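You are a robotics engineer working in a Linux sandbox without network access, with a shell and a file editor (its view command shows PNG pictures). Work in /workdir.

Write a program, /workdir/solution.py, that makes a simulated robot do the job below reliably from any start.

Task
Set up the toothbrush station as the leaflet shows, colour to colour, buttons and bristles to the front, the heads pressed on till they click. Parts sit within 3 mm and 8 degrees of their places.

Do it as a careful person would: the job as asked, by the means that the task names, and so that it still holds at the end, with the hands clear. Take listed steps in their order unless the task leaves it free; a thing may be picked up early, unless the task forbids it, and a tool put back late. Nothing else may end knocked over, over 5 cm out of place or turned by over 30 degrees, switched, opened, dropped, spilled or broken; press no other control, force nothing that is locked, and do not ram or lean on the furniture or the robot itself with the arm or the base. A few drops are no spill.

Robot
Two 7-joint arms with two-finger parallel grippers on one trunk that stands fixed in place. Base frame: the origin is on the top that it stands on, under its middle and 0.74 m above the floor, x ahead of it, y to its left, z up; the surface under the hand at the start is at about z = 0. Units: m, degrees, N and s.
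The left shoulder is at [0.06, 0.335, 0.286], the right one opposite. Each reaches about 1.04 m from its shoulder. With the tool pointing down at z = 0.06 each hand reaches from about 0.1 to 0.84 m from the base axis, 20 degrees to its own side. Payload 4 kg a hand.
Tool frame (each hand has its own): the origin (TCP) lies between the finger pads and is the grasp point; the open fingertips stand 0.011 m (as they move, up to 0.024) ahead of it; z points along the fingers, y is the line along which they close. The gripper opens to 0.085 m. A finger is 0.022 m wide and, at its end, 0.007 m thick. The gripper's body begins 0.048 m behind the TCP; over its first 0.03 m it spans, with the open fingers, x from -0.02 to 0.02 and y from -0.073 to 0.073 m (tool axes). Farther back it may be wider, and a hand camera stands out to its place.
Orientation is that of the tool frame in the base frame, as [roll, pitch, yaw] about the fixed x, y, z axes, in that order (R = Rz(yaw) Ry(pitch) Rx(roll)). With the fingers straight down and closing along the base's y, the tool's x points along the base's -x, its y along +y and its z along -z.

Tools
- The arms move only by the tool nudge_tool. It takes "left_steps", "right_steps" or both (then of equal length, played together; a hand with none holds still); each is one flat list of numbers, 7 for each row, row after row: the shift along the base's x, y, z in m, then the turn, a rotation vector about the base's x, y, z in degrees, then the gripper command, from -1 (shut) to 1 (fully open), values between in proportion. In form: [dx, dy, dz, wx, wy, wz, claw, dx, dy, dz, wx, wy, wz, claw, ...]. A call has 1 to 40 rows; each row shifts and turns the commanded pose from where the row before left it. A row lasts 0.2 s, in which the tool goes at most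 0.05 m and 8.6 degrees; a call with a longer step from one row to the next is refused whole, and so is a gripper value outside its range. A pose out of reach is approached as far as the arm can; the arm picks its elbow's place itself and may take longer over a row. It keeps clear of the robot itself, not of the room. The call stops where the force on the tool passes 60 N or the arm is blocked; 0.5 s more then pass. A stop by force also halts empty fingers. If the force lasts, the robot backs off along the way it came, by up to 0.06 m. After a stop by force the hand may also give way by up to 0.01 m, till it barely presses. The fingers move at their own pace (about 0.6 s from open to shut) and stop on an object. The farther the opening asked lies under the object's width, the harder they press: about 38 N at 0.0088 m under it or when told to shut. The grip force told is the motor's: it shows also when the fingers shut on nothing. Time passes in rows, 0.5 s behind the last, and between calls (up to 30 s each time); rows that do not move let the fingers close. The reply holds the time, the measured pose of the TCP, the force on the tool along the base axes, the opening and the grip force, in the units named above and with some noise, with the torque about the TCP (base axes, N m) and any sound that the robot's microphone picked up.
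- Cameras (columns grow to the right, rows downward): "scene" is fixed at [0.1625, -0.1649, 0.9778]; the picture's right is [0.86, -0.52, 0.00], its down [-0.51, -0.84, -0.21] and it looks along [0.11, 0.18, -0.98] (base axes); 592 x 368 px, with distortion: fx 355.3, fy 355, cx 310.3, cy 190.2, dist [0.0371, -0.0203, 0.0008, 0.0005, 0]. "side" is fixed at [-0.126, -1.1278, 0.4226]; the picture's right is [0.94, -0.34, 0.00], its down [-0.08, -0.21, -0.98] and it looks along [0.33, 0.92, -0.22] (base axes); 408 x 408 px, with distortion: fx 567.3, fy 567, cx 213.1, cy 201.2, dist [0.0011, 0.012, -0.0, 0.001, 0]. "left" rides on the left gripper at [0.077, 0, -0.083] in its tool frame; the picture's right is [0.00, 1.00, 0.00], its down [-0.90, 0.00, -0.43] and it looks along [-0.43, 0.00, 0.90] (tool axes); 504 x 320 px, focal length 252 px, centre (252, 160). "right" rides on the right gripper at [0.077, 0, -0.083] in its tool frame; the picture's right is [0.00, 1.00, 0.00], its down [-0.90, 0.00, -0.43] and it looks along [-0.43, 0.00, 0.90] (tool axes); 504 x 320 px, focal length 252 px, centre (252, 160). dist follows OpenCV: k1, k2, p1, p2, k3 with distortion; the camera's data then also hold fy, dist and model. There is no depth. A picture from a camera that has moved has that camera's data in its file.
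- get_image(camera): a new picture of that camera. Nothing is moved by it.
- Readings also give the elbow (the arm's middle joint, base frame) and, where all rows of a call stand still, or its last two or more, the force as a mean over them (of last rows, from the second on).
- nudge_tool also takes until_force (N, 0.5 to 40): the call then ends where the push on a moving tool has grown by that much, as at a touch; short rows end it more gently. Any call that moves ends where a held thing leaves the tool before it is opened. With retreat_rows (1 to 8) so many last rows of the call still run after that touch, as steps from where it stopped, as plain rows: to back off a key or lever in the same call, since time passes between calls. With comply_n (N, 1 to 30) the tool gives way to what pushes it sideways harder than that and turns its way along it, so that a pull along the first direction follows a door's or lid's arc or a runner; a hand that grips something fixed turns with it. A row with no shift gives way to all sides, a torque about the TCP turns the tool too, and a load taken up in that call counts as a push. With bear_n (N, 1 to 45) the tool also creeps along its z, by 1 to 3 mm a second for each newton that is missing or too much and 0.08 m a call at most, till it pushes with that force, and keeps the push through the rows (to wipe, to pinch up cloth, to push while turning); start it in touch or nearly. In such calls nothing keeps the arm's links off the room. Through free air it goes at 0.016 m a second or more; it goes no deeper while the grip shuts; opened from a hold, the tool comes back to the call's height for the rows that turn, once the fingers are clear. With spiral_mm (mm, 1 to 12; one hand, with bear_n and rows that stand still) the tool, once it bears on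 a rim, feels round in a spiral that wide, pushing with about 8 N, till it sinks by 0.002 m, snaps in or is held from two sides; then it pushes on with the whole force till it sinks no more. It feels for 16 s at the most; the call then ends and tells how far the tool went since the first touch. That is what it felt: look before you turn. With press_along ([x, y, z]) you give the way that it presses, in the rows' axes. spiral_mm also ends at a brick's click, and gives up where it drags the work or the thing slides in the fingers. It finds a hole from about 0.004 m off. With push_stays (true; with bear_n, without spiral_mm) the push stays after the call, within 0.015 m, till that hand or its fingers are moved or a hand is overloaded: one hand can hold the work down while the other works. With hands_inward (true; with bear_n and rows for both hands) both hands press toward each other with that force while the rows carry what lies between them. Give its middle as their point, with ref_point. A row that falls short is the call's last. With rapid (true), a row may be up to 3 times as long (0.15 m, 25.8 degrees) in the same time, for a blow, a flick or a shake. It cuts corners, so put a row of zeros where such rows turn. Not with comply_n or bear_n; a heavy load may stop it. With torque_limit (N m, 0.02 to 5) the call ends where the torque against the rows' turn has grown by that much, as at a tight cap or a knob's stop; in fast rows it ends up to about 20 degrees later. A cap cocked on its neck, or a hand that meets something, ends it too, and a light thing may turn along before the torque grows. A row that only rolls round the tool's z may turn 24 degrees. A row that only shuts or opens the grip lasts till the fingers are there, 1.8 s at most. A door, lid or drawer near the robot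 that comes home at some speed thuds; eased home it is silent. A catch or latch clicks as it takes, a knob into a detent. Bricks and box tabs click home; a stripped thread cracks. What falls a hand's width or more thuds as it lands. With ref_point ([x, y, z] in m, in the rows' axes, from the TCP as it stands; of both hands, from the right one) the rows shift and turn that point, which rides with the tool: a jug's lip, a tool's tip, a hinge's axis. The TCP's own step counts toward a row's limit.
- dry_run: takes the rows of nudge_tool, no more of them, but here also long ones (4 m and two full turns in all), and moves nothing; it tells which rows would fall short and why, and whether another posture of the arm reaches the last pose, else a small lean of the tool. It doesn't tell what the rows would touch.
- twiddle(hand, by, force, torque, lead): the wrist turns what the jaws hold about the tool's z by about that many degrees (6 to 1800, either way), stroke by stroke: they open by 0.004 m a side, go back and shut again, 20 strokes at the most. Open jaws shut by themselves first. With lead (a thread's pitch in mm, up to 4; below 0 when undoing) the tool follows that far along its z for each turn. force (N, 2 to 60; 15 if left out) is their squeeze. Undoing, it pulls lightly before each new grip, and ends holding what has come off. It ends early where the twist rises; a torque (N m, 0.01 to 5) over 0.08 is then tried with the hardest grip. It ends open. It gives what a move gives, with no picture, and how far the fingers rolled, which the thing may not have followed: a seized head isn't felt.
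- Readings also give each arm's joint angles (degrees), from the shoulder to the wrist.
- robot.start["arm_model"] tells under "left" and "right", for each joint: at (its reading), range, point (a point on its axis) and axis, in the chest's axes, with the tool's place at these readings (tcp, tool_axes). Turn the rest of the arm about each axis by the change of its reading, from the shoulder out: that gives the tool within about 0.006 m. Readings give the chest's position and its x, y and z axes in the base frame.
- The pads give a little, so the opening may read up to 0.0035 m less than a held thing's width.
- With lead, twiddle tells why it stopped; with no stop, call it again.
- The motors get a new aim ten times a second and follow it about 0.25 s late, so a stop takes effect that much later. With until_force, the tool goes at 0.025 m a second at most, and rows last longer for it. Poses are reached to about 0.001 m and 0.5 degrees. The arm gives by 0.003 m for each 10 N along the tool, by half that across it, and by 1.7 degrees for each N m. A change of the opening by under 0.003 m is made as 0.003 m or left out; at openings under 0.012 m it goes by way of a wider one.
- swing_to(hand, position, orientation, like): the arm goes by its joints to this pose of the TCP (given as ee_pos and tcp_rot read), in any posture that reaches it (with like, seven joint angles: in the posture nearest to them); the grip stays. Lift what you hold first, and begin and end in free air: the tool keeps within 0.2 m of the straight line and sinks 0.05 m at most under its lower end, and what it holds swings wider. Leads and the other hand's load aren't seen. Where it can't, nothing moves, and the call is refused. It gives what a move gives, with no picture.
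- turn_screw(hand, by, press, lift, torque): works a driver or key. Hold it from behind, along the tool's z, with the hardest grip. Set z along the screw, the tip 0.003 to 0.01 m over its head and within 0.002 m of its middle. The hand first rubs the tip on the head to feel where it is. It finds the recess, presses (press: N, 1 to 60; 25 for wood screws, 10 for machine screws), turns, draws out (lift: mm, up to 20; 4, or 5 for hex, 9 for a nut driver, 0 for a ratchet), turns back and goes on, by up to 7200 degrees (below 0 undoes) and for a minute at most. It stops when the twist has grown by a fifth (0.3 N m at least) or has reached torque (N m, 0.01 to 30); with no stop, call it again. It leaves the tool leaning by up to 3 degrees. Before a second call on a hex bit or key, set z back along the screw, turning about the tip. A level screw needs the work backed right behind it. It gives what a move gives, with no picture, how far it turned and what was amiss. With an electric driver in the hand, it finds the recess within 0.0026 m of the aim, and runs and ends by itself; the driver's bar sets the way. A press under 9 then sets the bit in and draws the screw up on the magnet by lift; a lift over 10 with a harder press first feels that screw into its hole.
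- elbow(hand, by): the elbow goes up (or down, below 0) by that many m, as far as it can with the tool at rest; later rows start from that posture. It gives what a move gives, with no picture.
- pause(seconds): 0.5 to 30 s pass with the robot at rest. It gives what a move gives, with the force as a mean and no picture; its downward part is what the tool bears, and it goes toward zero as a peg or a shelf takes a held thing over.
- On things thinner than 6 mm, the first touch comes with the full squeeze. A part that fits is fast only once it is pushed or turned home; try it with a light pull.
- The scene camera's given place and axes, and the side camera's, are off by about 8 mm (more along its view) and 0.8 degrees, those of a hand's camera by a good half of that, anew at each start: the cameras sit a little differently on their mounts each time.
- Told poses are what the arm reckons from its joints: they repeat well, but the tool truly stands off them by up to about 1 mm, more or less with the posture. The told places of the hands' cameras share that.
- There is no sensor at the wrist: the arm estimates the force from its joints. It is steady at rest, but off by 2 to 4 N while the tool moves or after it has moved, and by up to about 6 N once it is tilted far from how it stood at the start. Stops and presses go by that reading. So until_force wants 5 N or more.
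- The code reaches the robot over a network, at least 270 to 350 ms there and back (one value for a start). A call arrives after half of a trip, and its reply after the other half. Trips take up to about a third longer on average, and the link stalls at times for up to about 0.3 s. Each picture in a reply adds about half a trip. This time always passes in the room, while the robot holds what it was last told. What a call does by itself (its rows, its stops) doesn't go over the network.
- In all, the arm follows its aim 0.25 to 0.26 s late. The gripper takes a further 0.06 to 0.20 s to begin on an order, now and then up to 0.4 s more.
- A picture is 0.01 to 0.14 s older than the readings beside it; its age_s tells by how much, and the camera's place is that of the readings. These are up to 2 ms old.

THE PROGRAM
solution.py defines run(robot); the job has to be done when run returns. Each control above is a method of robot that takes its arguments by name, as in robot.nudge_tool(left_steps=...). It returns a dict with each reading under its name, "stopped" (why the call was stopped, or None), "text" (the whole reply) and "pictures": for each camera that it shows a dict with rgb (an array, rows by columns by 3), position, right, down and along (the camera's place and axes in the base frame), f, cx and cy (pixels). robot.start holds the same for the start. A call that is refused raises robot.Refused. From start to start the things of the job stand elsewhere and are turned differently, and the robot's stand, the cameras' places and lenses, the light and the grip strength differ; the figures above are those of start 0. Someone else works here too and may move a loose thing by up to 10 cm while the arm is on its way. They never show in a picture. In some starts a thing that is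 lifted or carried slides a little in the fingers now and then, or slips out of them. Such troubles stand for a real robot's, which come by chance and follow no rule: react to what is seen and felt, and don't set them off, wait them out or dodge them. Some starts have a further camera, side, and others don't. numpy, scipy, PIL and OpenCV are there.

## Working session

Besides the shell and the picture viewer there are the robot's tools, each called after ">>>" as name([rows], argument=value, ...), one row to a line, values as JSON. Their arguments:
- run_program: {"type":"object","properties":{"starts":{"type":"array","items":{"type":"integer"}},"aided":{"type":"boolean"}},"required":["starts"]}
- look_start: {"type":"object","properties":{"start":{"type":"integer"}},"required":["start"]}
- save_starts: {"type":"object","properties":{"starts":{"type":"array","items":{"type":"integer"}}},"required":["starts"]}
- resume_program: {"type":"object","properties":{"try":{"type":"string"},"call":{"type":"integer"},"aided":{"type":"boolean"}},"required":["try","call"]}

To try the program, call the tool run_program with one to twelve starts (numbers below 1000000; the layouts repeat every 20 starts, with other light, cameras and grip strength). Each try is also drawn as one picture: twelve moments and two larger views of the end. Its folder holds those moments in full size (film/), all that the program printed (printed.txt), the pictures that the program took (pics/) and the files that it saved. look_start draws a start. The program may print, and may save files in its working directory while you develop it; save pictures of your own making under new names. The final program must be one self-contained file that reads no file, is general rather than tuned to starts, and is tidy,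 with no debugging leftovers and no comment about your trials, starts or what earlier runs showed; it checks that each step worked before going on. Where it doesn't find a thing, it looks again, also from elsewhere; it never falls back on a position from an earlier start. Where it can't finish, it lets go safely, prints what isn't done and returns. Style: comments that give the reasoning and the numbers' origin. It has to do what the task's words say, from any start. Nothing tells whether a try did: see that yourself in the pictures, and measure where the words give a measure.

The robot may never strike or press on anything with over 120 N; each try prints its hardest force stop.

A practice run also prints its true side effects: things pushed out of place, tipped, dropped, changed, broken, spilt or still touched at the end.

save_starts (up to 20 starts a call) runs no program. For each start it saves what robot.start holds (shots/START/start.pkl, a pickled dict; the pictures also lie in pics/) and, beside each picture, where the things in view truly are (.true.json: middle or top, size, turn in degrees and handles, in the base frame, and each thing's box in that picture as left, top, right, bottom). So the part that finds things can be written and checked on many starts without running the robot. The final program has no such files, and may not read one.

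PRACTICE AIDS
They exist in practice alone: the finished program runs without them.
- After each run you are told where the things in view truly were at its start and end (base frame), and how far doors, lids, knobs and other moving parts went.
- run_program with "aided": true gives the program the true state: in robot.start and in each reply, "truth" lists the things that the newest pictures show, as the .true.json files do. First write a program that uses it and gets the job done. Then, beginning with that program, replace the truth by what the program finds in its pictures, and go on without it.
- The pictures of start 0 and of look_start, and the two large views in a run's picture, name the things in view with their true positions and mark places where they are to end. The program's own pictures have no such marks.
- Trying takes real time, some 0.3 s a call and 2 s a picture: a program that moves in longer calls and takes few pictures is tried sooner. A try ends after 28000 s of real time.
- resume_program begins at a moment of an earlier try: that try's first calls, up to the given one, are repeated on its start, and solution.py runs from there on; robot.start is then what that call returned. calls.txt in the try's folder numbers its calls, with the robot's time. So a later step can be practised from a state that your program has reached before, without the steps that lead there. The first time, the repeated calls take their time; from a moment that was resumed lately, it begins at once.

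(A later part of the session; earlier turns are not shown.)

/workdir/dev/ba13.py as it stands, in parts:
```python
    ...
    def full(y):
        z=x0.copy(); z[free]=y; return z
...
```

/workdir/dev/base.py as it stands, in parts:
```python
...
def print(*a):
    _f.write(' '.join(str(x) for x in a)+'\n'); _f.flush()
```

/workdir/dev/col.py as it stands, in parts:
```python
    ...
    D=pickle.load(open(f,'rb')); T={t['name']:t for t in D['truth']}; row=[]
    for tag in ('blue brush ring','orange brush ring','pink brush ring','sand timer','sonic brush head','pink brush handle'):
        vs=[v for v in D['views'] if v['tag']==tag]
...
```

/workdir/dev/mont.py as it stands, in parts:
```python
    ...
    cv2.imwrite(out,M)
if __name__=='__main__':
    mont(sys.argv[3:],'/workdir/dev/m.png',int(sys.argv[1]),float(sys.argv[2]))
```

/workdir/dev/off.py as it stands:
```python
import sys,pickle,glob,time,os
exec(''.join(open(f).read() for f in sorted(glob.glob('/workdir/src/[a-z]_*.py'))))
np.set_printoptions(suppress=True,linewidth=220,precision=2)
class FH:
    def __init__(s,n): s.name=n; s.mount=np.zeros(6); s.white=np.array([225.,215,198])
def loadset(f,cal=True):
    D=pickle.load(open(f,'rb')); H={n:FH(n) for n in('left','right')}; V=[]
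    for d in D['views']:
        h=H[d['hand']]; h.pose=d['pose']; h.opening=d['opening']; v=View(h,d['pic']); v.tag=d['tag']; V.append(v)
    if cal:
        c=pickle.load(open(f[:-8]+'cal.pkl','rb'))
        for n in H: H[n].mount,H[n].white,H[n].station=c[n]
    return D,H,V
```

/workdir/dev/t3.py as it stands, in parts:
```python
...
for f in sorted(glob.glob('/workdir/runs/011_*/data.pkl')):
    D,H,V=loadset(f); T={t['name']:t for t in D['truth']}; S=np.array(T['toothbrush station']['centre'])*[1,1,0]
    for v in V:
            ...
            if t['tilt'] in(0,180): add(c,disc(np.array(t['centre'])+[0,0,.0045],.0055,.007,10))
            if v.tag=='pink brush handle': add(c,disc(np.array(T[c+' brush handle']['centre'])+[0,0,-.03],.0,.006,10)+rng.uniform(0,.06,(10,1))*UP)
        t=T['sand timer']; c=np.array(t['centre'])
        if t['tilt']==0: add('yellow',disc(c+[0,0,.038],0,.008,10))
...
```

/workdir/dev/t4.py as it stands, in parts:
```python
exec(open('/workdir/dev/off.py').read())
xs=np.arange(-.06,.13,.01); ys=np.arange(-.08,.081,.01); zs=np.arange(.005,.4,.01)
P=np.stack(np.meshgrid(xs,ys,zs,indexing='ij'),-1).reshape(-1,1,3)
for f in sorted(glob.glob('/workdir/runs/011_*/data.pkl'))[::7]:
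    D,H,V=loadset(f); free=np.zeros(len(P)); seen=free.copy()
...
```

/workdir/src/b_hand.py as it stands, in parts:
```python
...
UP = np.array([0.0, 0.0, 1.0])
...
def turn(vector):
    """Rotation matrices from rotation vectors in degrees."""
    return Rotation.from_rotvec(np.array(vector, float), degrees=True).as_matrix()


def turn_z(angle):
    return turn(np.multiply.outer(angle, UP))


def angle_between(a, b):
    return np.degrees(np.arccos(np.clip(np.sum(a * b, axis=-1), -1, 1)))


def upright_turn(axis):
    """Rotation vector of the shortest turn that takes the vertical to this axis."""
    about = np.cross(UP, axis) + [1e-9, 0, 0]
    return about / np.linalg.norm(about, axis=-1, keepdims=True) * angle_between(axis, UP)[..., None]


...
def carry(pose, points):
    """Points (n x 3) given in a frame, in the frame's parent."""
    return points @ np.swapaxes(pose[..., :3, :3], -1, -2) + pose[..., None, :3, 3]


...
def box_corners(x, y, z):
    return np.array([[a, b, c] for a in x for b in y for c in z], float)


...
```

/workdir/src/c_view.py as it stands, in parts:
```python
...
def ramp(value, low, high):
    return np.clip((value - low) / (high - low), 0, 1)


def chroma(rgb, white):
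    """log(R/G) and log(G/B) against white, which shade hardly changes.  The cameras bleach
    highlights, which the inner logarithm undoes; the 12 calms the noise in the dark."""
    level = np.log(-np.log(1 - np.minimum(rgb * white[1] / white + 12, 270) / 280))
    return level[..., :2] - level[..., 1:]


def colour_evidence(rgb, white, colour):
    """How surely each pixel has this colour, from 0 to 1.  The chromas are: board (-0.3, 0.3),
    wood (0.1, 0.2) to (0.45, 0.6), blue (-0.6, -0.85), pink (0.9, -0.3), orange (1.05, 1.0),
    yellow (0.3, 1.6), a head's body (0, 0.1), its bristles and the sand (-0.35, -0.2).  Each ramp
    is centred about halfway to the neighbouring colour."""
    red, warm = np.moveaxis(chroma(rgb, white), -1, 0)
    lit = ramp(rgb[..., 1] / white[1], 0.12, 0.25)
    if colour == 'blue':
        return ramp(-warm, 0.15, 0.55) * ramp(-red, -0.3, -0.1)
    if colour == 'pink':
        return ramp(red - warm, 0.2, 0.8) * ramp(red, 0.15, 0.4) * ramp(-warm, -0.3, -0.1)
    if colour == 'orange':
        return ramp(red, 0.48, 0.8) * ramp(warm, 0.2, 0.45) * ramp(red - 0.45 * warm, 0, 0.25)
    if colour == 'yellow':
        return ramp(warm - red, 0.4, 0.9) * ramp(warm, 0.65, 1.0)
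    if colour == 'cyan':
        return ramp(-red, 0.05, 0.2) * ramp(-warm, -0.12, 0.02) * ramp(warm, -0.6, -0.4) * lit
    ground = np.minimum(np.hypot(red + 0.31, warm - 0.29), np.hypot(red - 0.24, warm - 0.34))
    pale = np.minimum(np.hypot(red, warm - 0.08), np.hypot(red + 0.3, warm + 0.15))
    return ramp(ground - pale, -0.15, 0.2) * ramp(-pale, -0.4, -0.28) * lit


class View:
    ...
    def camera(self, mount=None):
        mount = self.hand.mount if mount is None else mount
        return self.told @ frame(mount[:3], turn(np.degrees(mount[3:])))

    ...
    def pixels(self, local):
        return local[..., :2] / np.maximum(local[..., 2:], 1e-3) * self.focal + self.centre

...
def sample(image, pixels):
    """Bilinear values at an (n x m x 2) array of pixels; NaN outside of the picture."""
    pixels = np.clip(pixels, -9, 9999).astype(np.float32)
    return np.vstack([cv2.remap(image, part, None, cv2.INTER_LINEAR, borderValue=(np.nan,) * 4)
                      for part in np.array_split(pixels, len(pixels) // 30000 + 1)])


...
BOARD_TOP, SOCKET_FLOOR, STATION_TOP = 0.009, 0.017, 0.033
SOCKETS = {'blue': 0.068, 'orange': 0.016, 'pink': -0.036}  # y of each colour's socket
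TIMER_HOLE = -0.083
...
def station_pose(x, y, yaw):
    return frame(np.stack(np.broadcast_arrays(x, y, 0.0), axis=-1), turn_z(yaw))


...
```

View /workdir/dev/m.png

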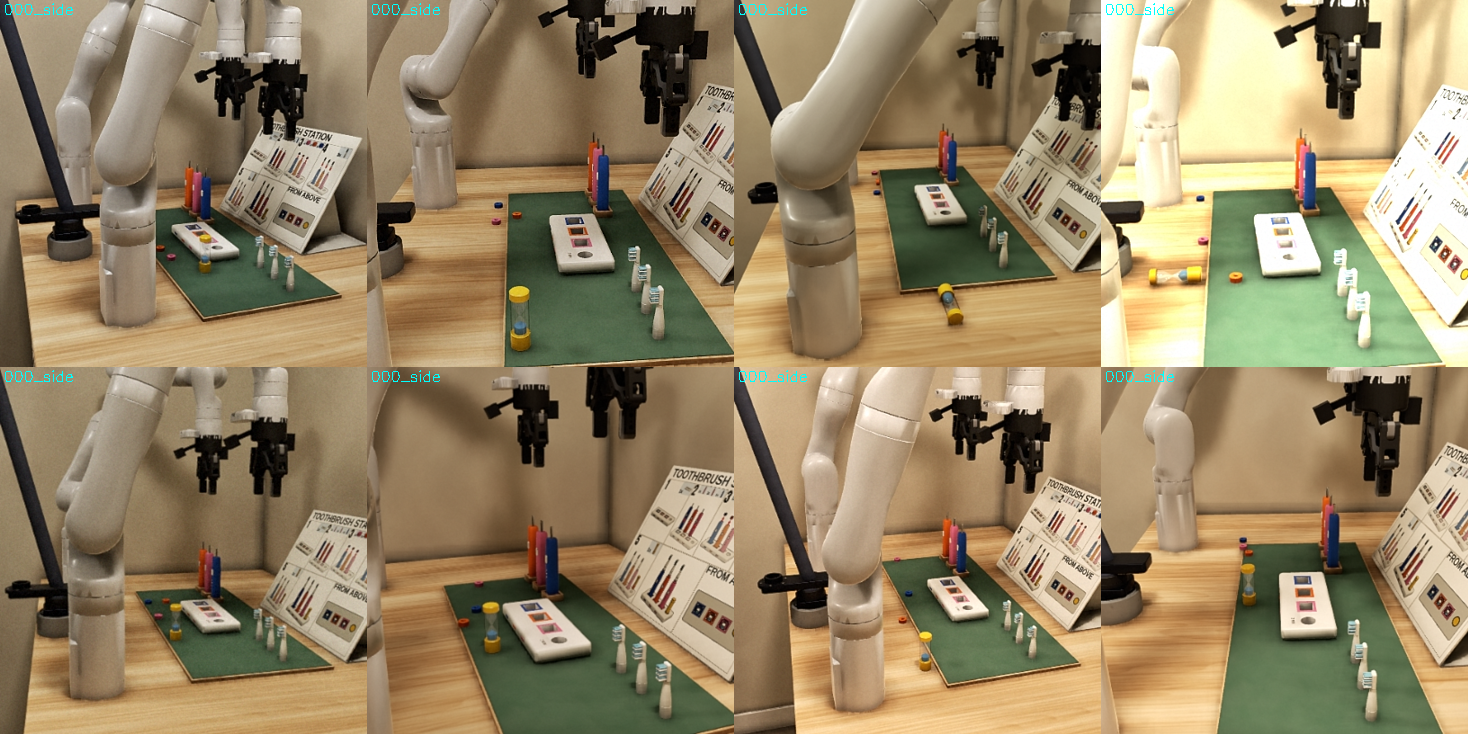

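```bash
cd /workdir; cat > src/d_parts.py <<'E'
# ---------------------------------------------------------------------------------------------
# The parts.  Their frames: origin in the middle, z up as they finally stand, -x to the front.
# ---------------------------------------------------------------------------------------------
class Piece:
    """A column with rounded-rectangle sections (z, x of the middle, flat x, flat y, radius)."""

    def __init__(self, colour, sections, samples=6, ends=(-1, 1)):
        self.colour, self.ends, self.sections = colour, ends, np.array(sections, float)
        low, high = self.sections[[0, -1], 0]
        self.sides = self.at(low + (high - low) * (np.arange(samples) + 0.5) / samples)
        around = np.linspace(0, 2 * np.pi, 36, endpoint=False)[:, None]
        self.hull = self.rim(self.sections, around[::3]).reshape(-1, 3)
        dense = self.at(np.linspace(low, high, int((high - low) / 0.002) + 2))
        filled = np.vstack([dense] + [self.sections[[0, -1]] * [1, 1, k, k, k] for k in (0.2, 0.5, 0.75)])
        self.skin = self.rim(filled, around).reshape(-1, 3)

    def at(self, heights):
        return np.stack([np.interp(heights, self.sections[:, 0], column) for column in self.sections.T], axis=-1)

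    @staticmethod
    def rim(sections, angles):
        """The points of these sections where the surface faces these azimuths."""
        z, x, flat_x, flat_y, radius = sections.T
        cos, sin = np.cos(angles), np.sin(angles)
        return np.stack(np.broadcast_arrays(x + flat_x * np.tanh(4 * cos) + radius * cos,
                                            flat_y * np.tanh(4 * sin) + radius * sin, z), axis=-1)

    def outline(self, eyes):
        """The outline seen from each eye (part frame): its points and their outward directions."""
        x, y, z = (eyes - [self.sides[0, 1], 0, 0]).T[..., None]
        facing = np.arctan2(y, x)
        half = np.arccos(np.minimum(1, self.sides[:, 4].mean() / np.hypot(x, y)))
        arc, count = np.linspace(-0.85, 0.85, 7), len(self.sides)
        angles = [np.repeat(facing + half, count, axis=1), np.repeat(facing - half, count, axis=1)]
        sections, lengthwise = [self.sides, self.sides], [np.zeros(2 * count)]
        for end in self.ends:  # of an end that faces the eye the far rim is the outline, else the near
            section = self.sections[-1 if end > 0 else 0]
            angles.append(np.where(end * (z - section[0]) > 0, facing + np.pi + (np.pi - half) * arc,
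                                   facing + half * arc))
            sections.append(np.tile(section, (len(arc), 1)))
            lengthwise.append(np.full(len(arc), 0.7 * end))
        angles, lengthwise = np.hstack(angles), np.concatenate(lengthwise)
        radial = np.sqrt(1 - lengthwise ** 2)
        outward = np.stack(np.broadcast_arrays(radial * np.cos(angles), radial * np.sin(angles), lengthwise), axis=-1)
        return self.rim(np.vstack(sections), angles), outward


def rod(colour, low, high, radius, samples=2):
    return Piece(colour, [(low, 0, 0, 0, radius), (high, 0, 0, 0, radius)], samples)


class Hold:
    """A stretch of a part's axis that the pads may take, with the part's width there.  The
    azimuths are those of the jaws (0: closing along y), None where the part is round."""

    def __init__(self, low, high, width, centres, azimuths=None, cost=0.0, keep_off=None, final=True):
        self.axis = np.outer(np.arange(low + 0.0005, high, 0.001), UP)
        self.width, self.centres, self.azimuths = width, centres, azimuths
        self.cost, self.keep_off, self.final = cost, keep_off, final


class Part:
    """pose is where it was last seen.  marks tell its front: (colour, points, is the colour
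    there, the direction from which they show or None).  entry is how far it sinks from the first
    rim to its seat, and most_lean how far the tool may lean while it is put there."""
    marks, round, reversible, rests_on = (), False, False, None

    def __init__(self, name, pieces):
        self.name, self.pieces = name, pieces
        self.skin = np.vstack([piece.skin for piece in pieces])
        self.hull = np.vstack([piece.hull for piece in pieces])
        self.pose, self.seat, self.done = None, None, False

    def solids(self, pose=None):
        return [carry(self.pose if pose is None else pose, piece.hull) for piece in self.pieces]

    def underside(self, poses):
        """How far the lowest point lies under the middle."""
        return -np.min(poses[..., 2, :3] @ self.hull.T, axis=-1)


class Handle(Part):
    entry, most_lean, bites, good_overlap = 0.016, 20, (0.012, 0.007), 0.015
    holds = [Hold(-0.06, 0.046, 0.027, (0.042, 0.039, 0.03, 0.02, 0, -0.02, -0.045), (0, 180)),
             Hold(-0.06, 0.046, 0.023, (0.042, 0.039, -0.025, -0.045), (90, 270), 1.0, keep_off=(0, 0.022))]

    def __init__(self, colour):
        body = [(z, 0, 0.0035, 0.0055, r) for z, r in ((-0.075, 0.007), (-0.06, 0.008), (0.04, 0.008), (0.051, 0.0065))]
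        super().__init__(colour + ' handle', [Piece(colour, body, 12), rod(None, 0.051, 0.075, 0.0025)])
        self.seat = np.array([0, SOCKETS[colour], SOCKET_FLOOR + 0.075])
        self.marks = [(colour, box_corners([-0.012], (-0.003, 0.003), (0.006, 0.011, 0.016)), False, (-1, 0, 0)),
                      (colour, box_corners([-0.0115], (-0.003, 0.003), (-0.004, 0.027)), True, (-1, 0, 0))]


class Ring(Part):
    round = reversible = True
    entry, most_lean, bites, good_overlap = 0.024, 55, (0.007, 0.004, 0.002), 0.0055
    holds = [Hold(-0.0045, 0.0045, 0.0185, (0,))]

    def __init__(self, colour, handle):
        super().__init__(colour + ' ring', [rod(colour, -0.0045, 0.0045, 0.0095)])
        self.rests_on, self.seat = handle, handle.seat + (0.051 + 0.0045) * UP


class Head(Part):
    entry, most_lean, bites, good_overlap = 0.015, 10, (0.008, 0.004), 0.012
    holds = [Hold(0.014, 0.034, 0.011, (0.022,), (0, 180)),
             Hold(-0.034, -0.008, 0.0125, (-0.026, -0.022, -0.018, -0.014), cost=0.3, final=False)]
    marks = [('cyan', box_corners((-0.010, -0.006), (-0.002, 0.002), (0.019, 0.027)), True, None)]

    def __init__(self, name):
        stem = [(z, 0, 0, 0, r) for z, r in ((-0.035, 0.007), (-0.022, 0.007), (0.012, 0.0036))]
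        brush = [(z, -0.005, 0.006, 0.0035, 0.002) for z in (0.015, 0.033)]
        super().__init__(name, [Piece('white', stem, 8, ends=(-1,)), Piece('white', brush, 4, ends=(1,))])


class Timer(Part):
    round = True
    entry, most_lean, bites, good_overlap = 0.016, 55, (0.02, 0.012, 0.007), 0.007
    holds = [Hold(0.030, 0.038, 0.0235, (0.034,)),
             Hold(-0.038, -0.019, 0.0235, (-0.028,), cost=0.5, final=False),
             Hold(-0.019, 0.030, 0.0225, (0.02, 0.005), cost=1.5)]
    marks = [('cyan', np.outer((-0.016, -0.013, -0.010), UP), True, None)]

    def __init__(self):
        super().__init__('sand timer', [rod('yellow', -0.038, -0.019, 0.012, 3), rod('yellow', 0.030, 0.038, 0.012),
                                        rod(None, -0.019, 0.030, 0.011)])
        self.seat = np.array([0, TIMER_HOLE, SOCKET_FLOOR + 0.038])


# ---------------------------------------------------------------------------------------------
# The room as a height map
# ---------------------------------------------------------------------------------------------
class Relief:
    CELL, CORNER, SIZE = 0.002, np.array([-0.2, -0.8]), (550, 800)

    def __init__(self, heights=None):
        self.heights = np.zeros(self.SIZE, np.float32) if heights is None else heights

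    def cells(self, points):
        index = ((points[..., :2] - self.CORNER) / self.CELL + 0.5).astype(np.int32)
        return np.clip(index[..., 0], 0, self.SIZE[0] - 1), np.clip(index[..., 1], 0, self.SIZE[1] - 1)

    def height(self, points):
        return self.heights[self.cells(points)]

    def gap(self, poses, points):
        """For each pose, the least height of these points over what stands under them."""
        world = carry(poses.astype(np.float32), points.astype(np.float32))
        return np.min(world[..., 2] - self.height(world), axis=-1)

    def add_block(self, corners):
        mask = np.zeros(self.SIZE, np.uint8)
        cv2.fillConvexPoly(mask, cv2.convexHull(np.stack(self.cells(corners)[::-1], axis=-1)), 1)
        np.maximum(self.heights, mask * np.float32(corners[:, 2].max()), out=self.heights)

    def add_points(self, points):
        np.maximum.at(self.heights, self.cells(points), points[:, 2])

    def widened(self, margin):
        size = 2 * round(margin / self.CELL) + 1
        return Relief(cv2.dilate(self.heights, cv2.getStructuringElement(cv2.MORPH_ELLIPSE, (size, size))))


def pillar(x, y, radius, top):
    return rod(None, 0, top, radius * 1.03).hull + [x, y, 0]


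class Scene:
    """What is known of the room.  The board lies loose, so all on it is kept in its frame."""
    BOARD = box_corners((-0.13, 0.15), (-0.33, 0.33), [BOARD_TOP])
    STATION = box_corners((-0.045, 0.045), (-0.108, 0.108), [STATION_TOP])
    ROBOT = [pillar(0.06, 0.335, 0.048, 0.4), pillar(0.06, -0.335, 0.048, 0.4),  # the arms' feet
             pillar(0, 0, 0.052, 0.06), box_corners((-0.09, 0.073), (-0.032, 0.032), [0.105]),  # the mast's foot
             box_corners((-0.2, 0.025), (-0.025, 0.025), [0.9])]

    def __init__(self):
        self.handles = [Handle(colour) for colour in ('pink', 'orange', 'blue')]
        self.rings = [Ring(handle.pieces[0].colour, handle) for handle in self.handles]
        self.heads = [Head(f'head {number}') for number in (1, 2, 3)]
        self.timer = Timer()
        self.parts = self.handles + self.rings + self.heads + [self.timer]
        self.station = None  # x, y, yaw
        self.stands = []  # the handles' holders and the heads' pegs
        self.leaflet, self.wall = None, None  # x of the leaflet's foot, y of the wall on the left

    @property
    def frame(self):
        return station_pose(*self.station)

    def set_station(self, station):
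        if self.station is None:
            # The leaflet's foot stands at least 15 mm behind the board, the wall 0.26 m beside it.
            self.leaflet, self.wall = station[0] + 0.165, station[1] + 0.59
        else:
            shift = station_pose(*station) @ np.linalg.inv(self.frame)
            for part in self.parts:
                if part.pose is not None and self.ground().height(part.pose[:3, 3]) > 0:
                    part.pose = shift @ part.pose
        self.station = np.array(station)

    def goal(self, part):
        return self.frame @ frame(part.seat)

    def ground(self):
        """What things can lie on."""
        relief = Relief()
        for block in (self.BOARD, self.STATION):
            relief.add_block(carry(self.frame, block))
        return relief

    def relief(self, without=()):
        relief = self.ground()
        for block in self.ROBOT + [carry(self.frame, stand) for stand in self.stands]:
            relief.add_block(block)
        x, y = (Relief.CORNER[i] + Relief.CELL * np.arange(Relief.SIZE[i]) for i in (0, 1))
        leaflet = np.clip((x - self.leaflet) * 1.9, 0, 0.275)  # 0.265 m high, leaning back by 30 degrees
        relief.heights += np.outer(leaflet, abs(y - self.station[1]) < 0.34)
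        relief.heights[x > self.leaflet + 0.2] = relief.heights[:, y > self.wall] = 1.0
        for part in self.parts:
            if part.pose is not None and part not in without:
                relief.add_points(carry(part.pose, part.skin))
        return relief

    def solids(self, without=()):
        return [solid for part in self.parts if part.pose is not None and part not in without for solid in part.solids()]

    def lookalikes(self, colour):
        """The station's own marks of a colour: the socket's frame and the label in front."""
        if colour not in SOCKETS:
            return []
        y = SOCKETS[colour]
        return [carry(self.frame, box_corners((-0.017, 0.017), (y - 0.019, y + 0.019), [STATION_TOP])),
                carry(self.frame, box_corners([-0.045], (y - 0.012, y + 0.012), (0.012, 0.028)))]


# ---------------------------------------------------------------------------------------------
# Finding a part's pose in pictures
# ---------------------------------------------------------------------------------------------
# Spreads of a pose search: shift (m) and turn along x, y, z, and the turn about the part's axis.
FREE = np.array([0.004, 0.004, 0.004, 8, 8, 8, 25])
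STANDING = np.array([0.002, 0.002, 0.002, 0, 0, 0, 20])
ON_ITS_FACE = np.array([0.001, 0.001, 0.001, 1, 1, 1, 0])
NEUTRAL = 0.3  # what a hidden bit of outline is worth
CONVINCING = 0.5


class Finder:
    """Rates poses of a part: its colour should lie just inside of its outline, not just outside."""

    def __init__(self, scene, part, views):
        self.part, self.views, self.ground = part, views, scene.ground()
        self.random = np.random.default_rng(0)
        colours = {piece.colour for piece in part.pieces if piece.colour} | {mark[0] for mark in part.marks}
        others = scene.solids(without=[part])
        self.evidence = [{colour: view.evidence(colour, others + scene.lookalikes(colour)) for colour in colours}
                         for view in views]
        self.cover = scene.relief(without=scene.parts)

    def rate(self, poses, band=0.0012):
        """Per pose: the score, the mean contrast along the visible outline (1 at best), and how
        much outline is visible (in whole views).  band is how far from the outline to look."""
        score, contrast, visible = np.zeros((3, len(poses)))
        for view, evidence in zip(self.views, self.evidence):
            local = np.linalg.inv(view.camera()) @ poses
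            eyes = -np.einsum('nij,ni->nj', local[:, :3, :3], local[:, :3, 3])
            width = np.maximum(band, 1.5 * local[:, 2, 3] / view.focal)[:, None, None]
            values = []
            for piece in (piece for piece in self.part.pieces if piece.colour):
                points, outward = piece.outline(eyes)
                inside, outside = (sample(evidence[piece.colour], view.pixels(carry(local, points + way * width * outward)))
                                   for way in (-1, 1))
                world = carry(poses, points)
                cover = self.cover.height(world)
                sunk = (world[..., 2] < cover - 0.002) & (cover > 0.02) & (cover < 0.04)  # in a holder or socket
                values.append(np.where(sunk, np.nan, inside - outside))
            values = np.hstack(values)
            contrast += np.nansum(values, axis=1) / values.shape[1]
            visible += np.isfinite(values).mean(axis=1)
            for colour, points, present, normal in self.part.marks:
                agrees = np.nan_to_num(sample(evidence[colour], view.pixels(carry(local, points))) - 0.5).mean(axis=1)
                shows = 1 if normal is None else ramp(eyes @ normal / np.linalg.norm(eyes, axis=1), 0.15, 0.35)
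                score += (0.1 if normal is None else 0.2 * (1 if present else -1)) * agrees * shows
        buried = np.clip(self.part.underside(poses) - poses[:, 2, 3] - 0.002, 0, None)
        score += contrast - NEUTRAL * visible - 100 * buried
        return score, contrast / (visible + 1e-9), visible

    def refine(self, pose, spread, band=0.0012, rounds=10, count=140):
        """Cross-entropy search: draw poses, and draw the next ones like the best of them."""
        def varied(changes):
            axes = turn(changes[:, 3:6]) @ pose[:3, :3] @ turn_z(changes[:, 6] * (not self.part.round))
            return frame(pose[:3, 3] + changes[:, :3], axes)

        mean, covariance = np.zeros(7), np.eye(7)
        for _ in range(rounds):
            draws = self.random.multivariate_normal(mean, covariance, count)
            best = draws[np.argsort(-self.rate(varied(draws * spread), band)[0])[:count // 7]]
            covariance = 0.25 * covariance + 0.75 * (best - mean).T @ (best - mean) / len(best)
            mean = best.mean(axis=0)
        return varied(mean[None] * spread)[0]

    def best_of(self, poses, handicap=0.0):
        return poses[int(np.argmax(self.rate(np.array(poses))[0] - handicap))]

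    def polish(self, pose):
        """Fit closely, trying the ways round that look alike, and prefer the pose in which the
        part would rest: exactly upright, or a lying handle on one of its faces."""
        part = self.part
        pose = self.refine(pose, FREE * 0.5, 0.002, 6)
        turns = [0] if part.round else [0, 90, 180, 270]
        flips = [0] if part.reversible or pose[2, 2] > 0.9 else [0, 180]
        middle = -0.012 * isinstance(part, Handle) * UP  # of what is coloured
        ways = [pose @ frame(middle) @ frame(-turn([flip, 0, 0]) @ middle, turn([flip, 0, 0]) @ turn_z(spin))
                for flip in flips for spin in turns]
        pose = self.refine(self.best_of([self.refine(way, FREE * 0.4, 0.002, 4) for way in ways]), FREE * 0.2)
        if part.reversible and pose[2, 2] < 0:
            pose = pose @ frame([0, 0, 0], turn([180, 0, 0]))
        if angle_between(pose[:3, 2], UP) < (25 if part.reversible else 7):
            level = frame(pose[:3, 3], turn(-upright_turn(pose[:3, 2])) @ pose[:3, :3])
            return self.best_of([pose, self.refine(level, STANDING * 0.5)], np.array([0.02 * len(self.views), 0]))
        if isinstance(part, Handle) and pose[2, 2] < 0.8:
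            spin = np.degrees(np.arctan2(pose[2, 1], pose[2, 0]))
            return self.refine(pose @ frame([0, 0, 0], turn_z((spin + 45) % 90 - 45)), ON_ITS_FACE)
        return pose

    def guesses(self, count):
        """Random resting poses that put some point of the part on a blob of its colour."""
        part, random, poses = self.part, self.random, []
        spots = [(piece.colour, piece.sides[:, [1, 2, 0]] * [1, 0, 1]) for piece in part.pieces if piece.colour]
        spots += [(colour, points) for colour, points, _, normal in part.marks if normal is None]
        for view, evidence in zip(self.views, self.evidence):
            for colour, points in spots:
                blobs = (np.nan_to_num(evidence[colour]) > 0.5).astype(np.uint8)
                labels = cv2.connectedComponents(blobs)[1]
                v, u = np.nonzero(cv2.erode(blobs, np.ones((2, 2), np.uint8)))
                rays = view.rays(np.c_[u, v])
                depth = cv2.distanceTransform(blobs, cv2.DIST_L2, 3)[v, u] ** 2  # the middles count most
                weight = depth / np.bincount(labels[v, u], depth)[labels[v, u]] ** 0.75
                weight *= self.cover.height(view.eye + rays * (0.03 - view.eye[2]) / rays[:, 2:]) < 0.3
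                if weight.sum() == 0:
                    continue
                n = count // len(self.views) // len(spots)
                rays = rays[random.choice(len(rays), n, p=weight / weight.sum())]
                tilt = np.choose(random.choice(3, n, p=(0.25, 0.55, 0.2)), [0, 90, random.uniform(0, 110, n)])
                axes = (turn_z(random.uniform(0, 360, n)) @ turn(np.outer(tilt, [0, 1, 0]))
                        @ turn_z(random.uniform(0, 360, n)))
                arm = np.einsum('nij,nj->ni', axes, points[random.integers(len(points), size=n)])
                over_ground = part.underside(axes) + arm[:, 2]
                ground = BOARD_TOP
                for _ in range(2):
                    place = view.eye + rays * ((ground + over_ground - view.eye[2]) / rays[:, 2])[:, None] - arm
                    ground = self.ground.height(place)
                poses.append(frame(place, axes)[(self.cover.height(place) < 0.06) & (rays[:, 2] < -0.3)])
        return np.concatenate(poses) if poses else np.zeros((0, 4, 4))

    def convincing(self, pose):
        _, contrast, visible = self.rate(pose[None], 0.002)
        return contrast[0] > CONVINCING and visible[0] > 0.7

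    def follow(self, pose):
        """The part's pose if it is still about here, else None."""
        pose = self.polish(self.refine(pose, FREE * 0.7, 0.003, 5))
        return pose if self.convincing(pose) else None

    def search(self):
        """The part's pose wherever these pictures show it, else None."""
        poses = self.guesses(8000)
        if len(poses) == 0:
            return None
        score, _, visible = self.rate(poses, 0.004)
        poses = poses[np.argsort(-(score + 0.2 * visible * (score > -0.2 * visible)))[:400]]
        starts = []
        while len(poses) and len(starts) < 8:
            starts.append(self.refine(poses[0], FREE, 0.003, 7, 100))
            alike = abs(poses[:, :3, 2] @ poses[0, :3, 2]) > 0.85
            poses = poses[~(alike & (np.linalg.norm(poses[:, :3, 3] - poses[0, :3, 3], axis=1) < 0.02))]
        starts = np.array(starts)[np.argsort(-self.rate(np.array(starts), 0.002)[0])[:2]]
        pose = self.best_of([self.polish(start) for start in starts])
        return pose if self.convincing(pose) else None


E
cat > dev/t5.py <<'E'
exec(open('/workdir/dev/off.py').read())
TN={'handle':lambda p:p.name.replace(' ',' brush '),'ring':lambda p:p.name.replace(' ',' brush ')}
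def truth_of(p,pose,T):
    n='sonic brush head' if 'head' in p.name else 'sand timer' if 'timer' in p.name else p.name.replace(' ',' brush ')
    t=min([t for t in T if t['name']==n],key=lambda t:np.linalg.norm(np.array(t['centre'])-pose[:3,3]))
    return t
def desc(p,pose,F,T,off):
    if pose is None: return 'NONE'
    t=truth_of(p,pose,T); c=pose[:3,3]-off+(pose[:3,0]*-.0035 if 'head' in p.name else 0); r=F.rate(pose[None],.002)
    return f"{np.round((c-t['centre'])*1e3,1)} t{angle_between(pose[:3,2],UP):.0f}/{t['tilt']}"+('' if p.round else f" y{np.degrees(np.arctan2(pose[1,0],pose[0,0])):.0f}")+f" c{r[1][0]:.2f} v{r[2][0]:.1f}"
if __name__=='__main__':
  for f in sorted(glob.glob('/workdir/runs/011_*/data.pkl'))[int(sys.argv[1])::2]:
    D,H,V=loadset(f); S=np.array([t for t in D['truth'] if 'station' in t['name']][0]['centre'])
    sc=Scene(); sc.set_station((H['left'].station+H['right'].station)/2); off=np.r_[sc.station[:2]-S[:2],0]; print(f)
    for p in sc.parts:
        t0=time.time(); F=Finder(sc,p,[V[i] for i in(0,1,3,6,7,9)]); p.pose=F.search(); s=desc(p,p.pose,F,D['truth'],off)+f' {time.time()-t0:.1f}s'
        if p.pose is not None:
            t=truth_of(p,p.pose,D['truth']); vs=[v for v in V if v.tag==t['name']]
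            if vs and ('head' not in p.name or abs(t['centre'][1]-S[1]+.225)<.02):
                F=Finder(sc,p,vs); s+=' || '+desc(p,F.follow(p.pose),F,D['truth'],np.r_[vs[0].hand.station[:2]-S[:2],0])
        print('  ',p.name[:8],s,flush=True)
E
export OMP_NUM_THREADS=1; (python3 dev/t5.py 0 > /tmp/a.txt 2>&1 &) ; python3 dev/t5.py 1 > /tmp/b.txt 2>&1; sleep 20; cat /tmp/a.txt; grep -c NONE /tmp/b.txt
```

```text
/workdir/runs/011_start10/data.pkl
   pink han [-1.1 -0.3 -0.3] t0/0 y5 c0.66 v2.9 2.2s || [-0.9  0.1 -1.3] t0/0 y-2 c0.73 v2.0
   orange h [-0.4  0.1 -1.5] t0/0 y8 c0.65 v2.4 2.0s
   blue han [-0.3 -0.4 -2.2] t0/0 y-6 c0.55 v2.2 2.2s
   pink rin [ 0.3 -0.5  1.7] t31/0 c0.99 v2.0 0.9s || [-0.2  0.7  0.8] t21/0 c1.00 v2.0
   orange r [ 0.4 -1.   0.9] t84/90 c0.96 v3.6 1.0s || [-0.2  0.   0. ] t88/90 c0.98 v2.0
   blue rin [-0.5  0.4  0.6] t21/0 c0.89 v4.9 1.0s || [-0.1  0.5  1. ] t20/0 c0.99 v2.0
   head 1 [-1.1 -0.6  0.9] t0/0 y-1 c0.78 v3.0 2.0s
   head 2 [-100.9  133.3  -20.5] t91/0 y176 c0.90 v2.6 2.0s
   head 3 [-1.1 -0.3  2.4] t0/0 y2 c0.78 v2.6 2.0s
   sand tim [-0.7  0.3  0.2] t91/90 c0.66 v3.1 1.5s || [-0.1  0.1  0.9] t87/90 c0.80 v2.0
/workdir/runs/011_start19/data.pkl
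   pink han [-0.3 -0.2 -1.4] t0/0 y-2 c0.76 v3.0 2.1s || [-0.2 -0.2 -2.3] t0/0 y-1 c0.80 v2.0
   orange h [ 0.3  0.1 -1.7] t0/0 y5 c0.71 v2.0 2.1s
   blue han [-1.5 -1.1  3.1] t5/0 y4 c0.94 v1.6 1.8s
   pink rin [-0.4 -0.8  0.1] t88/90 c0.93 v6.0 0.6s || [ 0.6 -0.7 -0.3] t86/90 c1.00 v2.0
   orange r [ 0.3  0.4 -0.6] t0/0 c0.92 v5.4 0.7s || [ 0.3  0.8 -1.2] t0/0 c1.00 v2.0
   blue rin [-0.4 -0.1  1.9] t34/0 c0.82 v2.0 0.6s || [-0.1  0.3  2.4] t43/0 c0.99 v2.0
   head 1 [-0.4 -0.2  0.3] t0/0 y-1 c0.86 v2.9 2.1s
   head 2 [-0.1 -0.  -0.2] t0/0 y-5 c0.80 v3.0 2.2s || [-0.3 -0.2  0.2] t0/0 y-0 c0.78 v2.0
   head 3 [-100.8  235.4  -19.1] t87/0 y-176 c0.93 v2.6 2.3s
   sand tim [0.  0.2 1.7] t0/0 c0.55 v4.5 1.5s || [ 0.7 -0.4 -0.5] t1/0 c0.69 v2.0
/workdir/runs/011_start3/data.pkl
   pink han [-0.2 -0.1 -1.6] t0/0 y-1 c0.72 v3.2 2.8s || [-0.2 -0.1 -1.6] t0/0 y-2 c0.84 v2.0
   orange h [ 0.3  0.5 -4.5] t0/0 y3 c0.70 v2.6 2.7s
   blue han [-0.6 -0.3 11.7] t0/0 y-180 c0.83 v2.3 3.0s
   pink rin [-0.1  0.3 -0.4] t50/0 c0.99 v4.8 1.3s || [ 0.3  0.4 -0. ] t34/0 c1.00 v2.0
   orange r [ 0.2 -0.1 -0.6] t56/0 c0.88 v5.3 1.1s || [ 0.2  0.3 -1.1] t58/0 c1.00 v2.0
   blue rin [ 1.  -0.3  1.5] t29/0 c0.94 v2.0 1.0s || NONE
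   head 1 [-0.1 -0.2  0.7] t0/0 y-3 c0.76 v4.0 3.2s || [ 0.3 -0.2 -0.9] t1/0 y-2 c0.84 v2.0
   head 2 [-0.4 -0.   1.2] t0/0 y2 c0.79 v3.2 3.1s
   head 3 [-0.4 -0.4 -0.3] t0/0 y-1 c0.79 v3.2 3.1s
   sand tim [-0.1 -0.1  0.7] t2/0 c0.64 v4.3 2.2s || [ 0.4 -0.2  0.1] t1/0 c0.73 v2.0
/workdir/runs/011_start7/data.pkl
   pink han [-1.  -0.2 -1. ] t0/0 y-0 c0.71 v2.6 2.8s || [-0.9 -0.1 -1.1] t0/0 y-1 c0.76 v2.0
   orange h [-0.3  0.1 -2.6] t0/0 y8 c0.69 v1.8 2.5s
   blue han [-2.  -0.6  4. ] t5/0 y4 c0.80 v2.0 2.5s
   pink rin [ 0.1  0.4 -0. ] t46/0 c0.96 v5.0 1.1s || [-0.1 -0.   0.7] t62/0 c1.00 v2.0
   orange r [ 0.5 -0.9  0.2] t51/51 c0.95 v3.2 1.0s || [-0.  -0.3 -0. ] t46/51 c0.93 v2.0
   blue rin [-0.1  0.3  0.3] t13/0 c0.97 v4.9 1.0s || [ 0.4  0.3 -0. ] t16/0 c1.00 v2.0
   head 1 [-0.6 -0.1  1.6] t0/0 y-5 c0.80 v3.0 3.4s
   head 2 [-101.5  237.2  -18.7] t87/0 y-177 c0.89 v2.7 3.3s
   head 3 [-101.3   93.9  -20.5] t84/0 y176 c0.86 v2.3 3.1s
   sand tim [0.5 0.6 2. ] t87/90 c0.70 v3.3 2.4s || [ 0.3  0.6 -0.1] t90/90 c0.85 v2.0
1
```

```bash
cd /workdir; python3 - <<'E'
s=open('src/c_view.py').read()
s=s.replace('''    red, warm = np.moveaxis(chroma(rgb, white), -1, 0)
''','''    if colour == 'hole':  # darker than its neighbourhood
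        level = rgb.max(axis=2) + 5
        return 1 - cv2.GaussianBlur(level, (0, 0), 1) / cv2.GaussianBlur(cv2.dilate(level, np.ones((13, 13))), (0, 0), 2)
    red, warm = np.moveaxis(chroma(rgb, white), -1, 0)
''')
open('src/c_view.py','w').write(s)
s=open('src/d_parts.py').read()
s=s.replace('''pose is where it was last seen.  marks tell its front: (colour, points, is the colour
    there, the direction from which they show or None).''','''pose is where it was last seen.  marks tell which way round it is: (colour, points,
    weight of that colour there, the direction from which they show or None).''')
s=s.replace("(0.006, 0.011, 0.016)), False, (-1","(0.006, 0.011, 0.016)), -0.2, (-1").replace("(-0.004, 0.027)), True, (-1","(-0.004, 0.027)), 0.2, (-1")
s=s.replace("(0.019, 0.027)), True, None","(0.019, 0.027)), 0.1, None").replace("UP), True, None","UP), 0.1, None")
s=s.replace('''    holds = [Hold(-0.0045, 0.0045, 0.0185, (0,))]
''','''    holds = [Hold(-0.0045, 0.0045, 0.0185, (0,))]
    # The outline is nearly round from most sides; the hole's place in it tells the tilt.
    marks = [('hole', np.outer([0.004 * face], UP), 0.8, face * UP) for face in (-1, 1)]
''')
s=s.replace('''                world = carry(poses, points)
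                cover = self.cover.height(world)
                sunk = (world[..., 2] < cover - 0.002) & (cover > 0.02) & (cover < 0.04)  # in a holder or socket
''','''                world = carry(poses, points)
                cover = self.cover.height(world)
                sunk = (world[..., 2] < cover - 0.002) & (cover < 0.04) & self.part.socketed & (poses[:, 2:3, 2] > 0.9)
''')
s=s.replace('''            for colour, points, present, normal in self.part.marks:
                agrees = np.nan_to_num(sample(evidence[colour], view.pixels(carry(local, points))) - 0.5).mean(axis=1)
                shows = 1 if normal is None else ramp(eyes @ normal / np.linalg.norm(eyes, axis=1), 0.15, 0.35)
                score += (0.1 if normal is None else 0.2 * (1 if present else -1)) * agrees * shows
        buried = np.clip(self.part.underside(poses) - poses[:, 2, 3] - 0.002, 0, None)
        score += contrast - NEUTRAL * visible - 100 * buried
''','''            for colour, points, weight, normal in self.part.marks:
                agrees = np.nan_to_num(sample(evidence[colour], view.pixels(carry(local, points))) - 0.4).mean(axis=1)
                shows = 1 if normal is None else ramp(eyes @ normal / np.linalg.norm(eyes, axis=1), 0.15, 0.4)
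                score += weight * agrees * shows
        buried = np.clip(-self.floor.gap(poses, self.part.hull) - 0.002, 0, None)
        score += contrast - NEUTRAL * visible - 100 * buried
''')
s=s.replace("marks, round, reversible, rests_on = (), False, False, None","marks, round, reversible, socketed, rests_on = (), False, False, False, None")
s=s.replace("class Handle(Part):\n","class Handle(Part):\n    socketed = True\n").replace("class Timer(Part):\n    round = True","class Timer(Part):\n    round = socketed = True")
s=s.replace('''        self.cover = scene.relief(without=scene.parts)
''','''        self.cover = scene.relief(without=scene.parts)
        self.floor = Relief(cv2.erode(self.ground.heights, np.ones((3, 3))))  # no part lies deeper than this
        for y in [*SOCKETS.values(), TIMER_HOLE]:
            self.floor.heights[self.floor.within(carry(scene.frame, pillar(0, y, 0.02, 0)))] = SOCKET_FLOOR
''')
s=s.replace('''    def add_block(self, corners):
        mask = np.zeros(self.SIZE, np.uint8)
        cv2.fillConvexPoly(mask, cv2.convexHull(np.stack(self.cells(corners)[::-1], axis=-1)), 1)
        np.maximum(self.heights, mask * np.float32(corners[:, 2].max()), out=self.heights)
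''','''    def within(self, corners):
        outline = cv2.convexHull(np.stack(self.cells(corners)[::-1], axis=-1))
        return cv2.fillConvexPoly(np.zeros(self.SIZE, np.uint8), outline, 1) > 0

    def add_block(self, corners):
        np.maximum(self.heights, self.within(corners) * np.float32(corners[:, 2].max()), out=self.heights)
''')
open('src/d_parts.py','w').write(s)
E
cat > dev/t6.py <<'E'
exec(open('/workdir/dev/t5.py').read().split("if __name__")[0])
from scipy.optimize import minimize
sets={'handle':[], 'head':[], 'timer':[], 'ring':[]}
for f in sorted(glob.glob('/workdir/runs/011_*/data.pkl')):
    D,H,V=loadset(f); T={t['name']:t for t in D['truth']}; S=np.array(T['toothbrush station']['centre'])*[1,1,0]
    for h in H.values():
        sc=Scene(); sc.set_station(h.station); off=np.r_[h.station[:2],0]-S; vs=[v for v in V if v.hand is h]
        if h.name=='left':
            p=sc.handles[0]; sets['handle'].append((Finder(sc,p,[v for v in vs if v.tag in('pink brush handle','cal')]),frame(T['pink brush handle']['centre']+off)))
        else:
            sets['head'].append((Finder(sc,sc.heads[0],[v for v in vs if 'head' in v.tag or v.tag=='cal']),frame(S+off+[.0655,-.225,.044])))
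            t=T['sand timer']
            if t['tilt']==0 or abs(abs(t['yaw'])-90)<6: sets['timer'].append((Finder(sc,sc.timer,[v for v in vs if 'timer' in v.tag or v.tag=='cal']),frame(t['centre']+off,turn([0,-t['tilt'],0]))))
        for r in sc.rings:
            t=T[r.name.replace(' ',' brush ')]; w=[v for v in vs if v.tag==t['name']]
            if w and t['tilt'] in(0,180): sets['ring'].append((Finder(sc,r,w),frame(t['centre']+off)))
def fit(k,make,x0):
    def cost(x):
        tot=0
        for F,P in sets[k]:
            F.part.pieces=make(x*1e-3,F.part); tot+=F.rate(P[None],.001)[0][0]
        return -tot
    r=minimize(cost,np.array(x0,float),method='Powell',options=dict(maxiter=2,xtol=.05),bounds=[(a-4,a+4) if abs(a)>5 else (a-1.9,a+1.9) for a in x0]); print(k,round(cost(np.array(x0,float)),2),round(r.fun,2),r.x)
fit('handle',lambda x,p:[Piece('pink',[(z,0,x[0],x[1],r) for z,r in((-.075,x[2]),(-.06,x[3]),(.04,x[4]),(x[6],x[5]))],12)],[3.5,5.5,7,8,8,6.5,51])
fit('head',lambda x,p:[Piece('white',[(-.035,0,0,0,x[0]),(-.022,0,0,0,x[1]),(.012,0,0,0,x[2])],8,ends=(-1,)),Piece('white',[(z,x[3],x[4],x[5],.002) for z in(x[6],x[7])],4,ends=(1,))],[7,7,3.6,-5,6,3.5,15,33])
fit('timer',lambda x,p:[rod('yellow',x[0],x[1],x[2],3),rod('yellow',x[3],x[4],x[5])],[-38,-19,12,30,38,12])
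fit('ring',lambda x,p:[rod(p.name.split()[0],x[0],x[1],x[2])],[-4.5,4.5,9.5])
for d in (.003,.004,.0045):
    e=[]
    for F,P in sets['ring']:
        F.part.pieces=[rod(F.part.name.split()[0],-.0045,.0045,.0095)]; F.part.marks=[('hole',np.outer([d*face],UP),.8,face*UP) for face in(-1,1)]
        q=F.refine(F.refine(P,FREE*.7,.003,5),FREE*.4); e.append(angle_between(q[:3,2],UP))
    print(d,np.round(e))
E
export OMP_NUM_THREADS=1; python3 dev/t6.py
```

```text
handle -7.29 -10.13 [ 3.14  5.22  5.27  9.2   7.88  5.68 50.06]
head -10.24 -11.63 [ 7.25  7.82  4.52 -5.09  6.1   3.28 13.16 33.07]
timer -8.27 -11.27 [-36.41 -19.09  11.22  30.32  36.55  11.81]
ring -34.11 -35.06 [-3.43  3.6   9.5 ]
0.003 [ 3. 18.  2.  8. 10.  0. 12.  1. 14.  7.  4.  4.  8.  3. 14.  4.  1.  9.  5.  6.  2.]
0.004 [ 3. 15.  5.  8. 11.  2. 16.  1. 14. 10.  5.  5.  6.  7. 10. 12.  8. 12.  5.  6.  2.]
0.0045 [ 3. 14.  7.  8. 14.  3. 16.  1. 14.  9.  5.  6.  6.  3. 15. 14. 10. 12.  7.  6.  5.]
```

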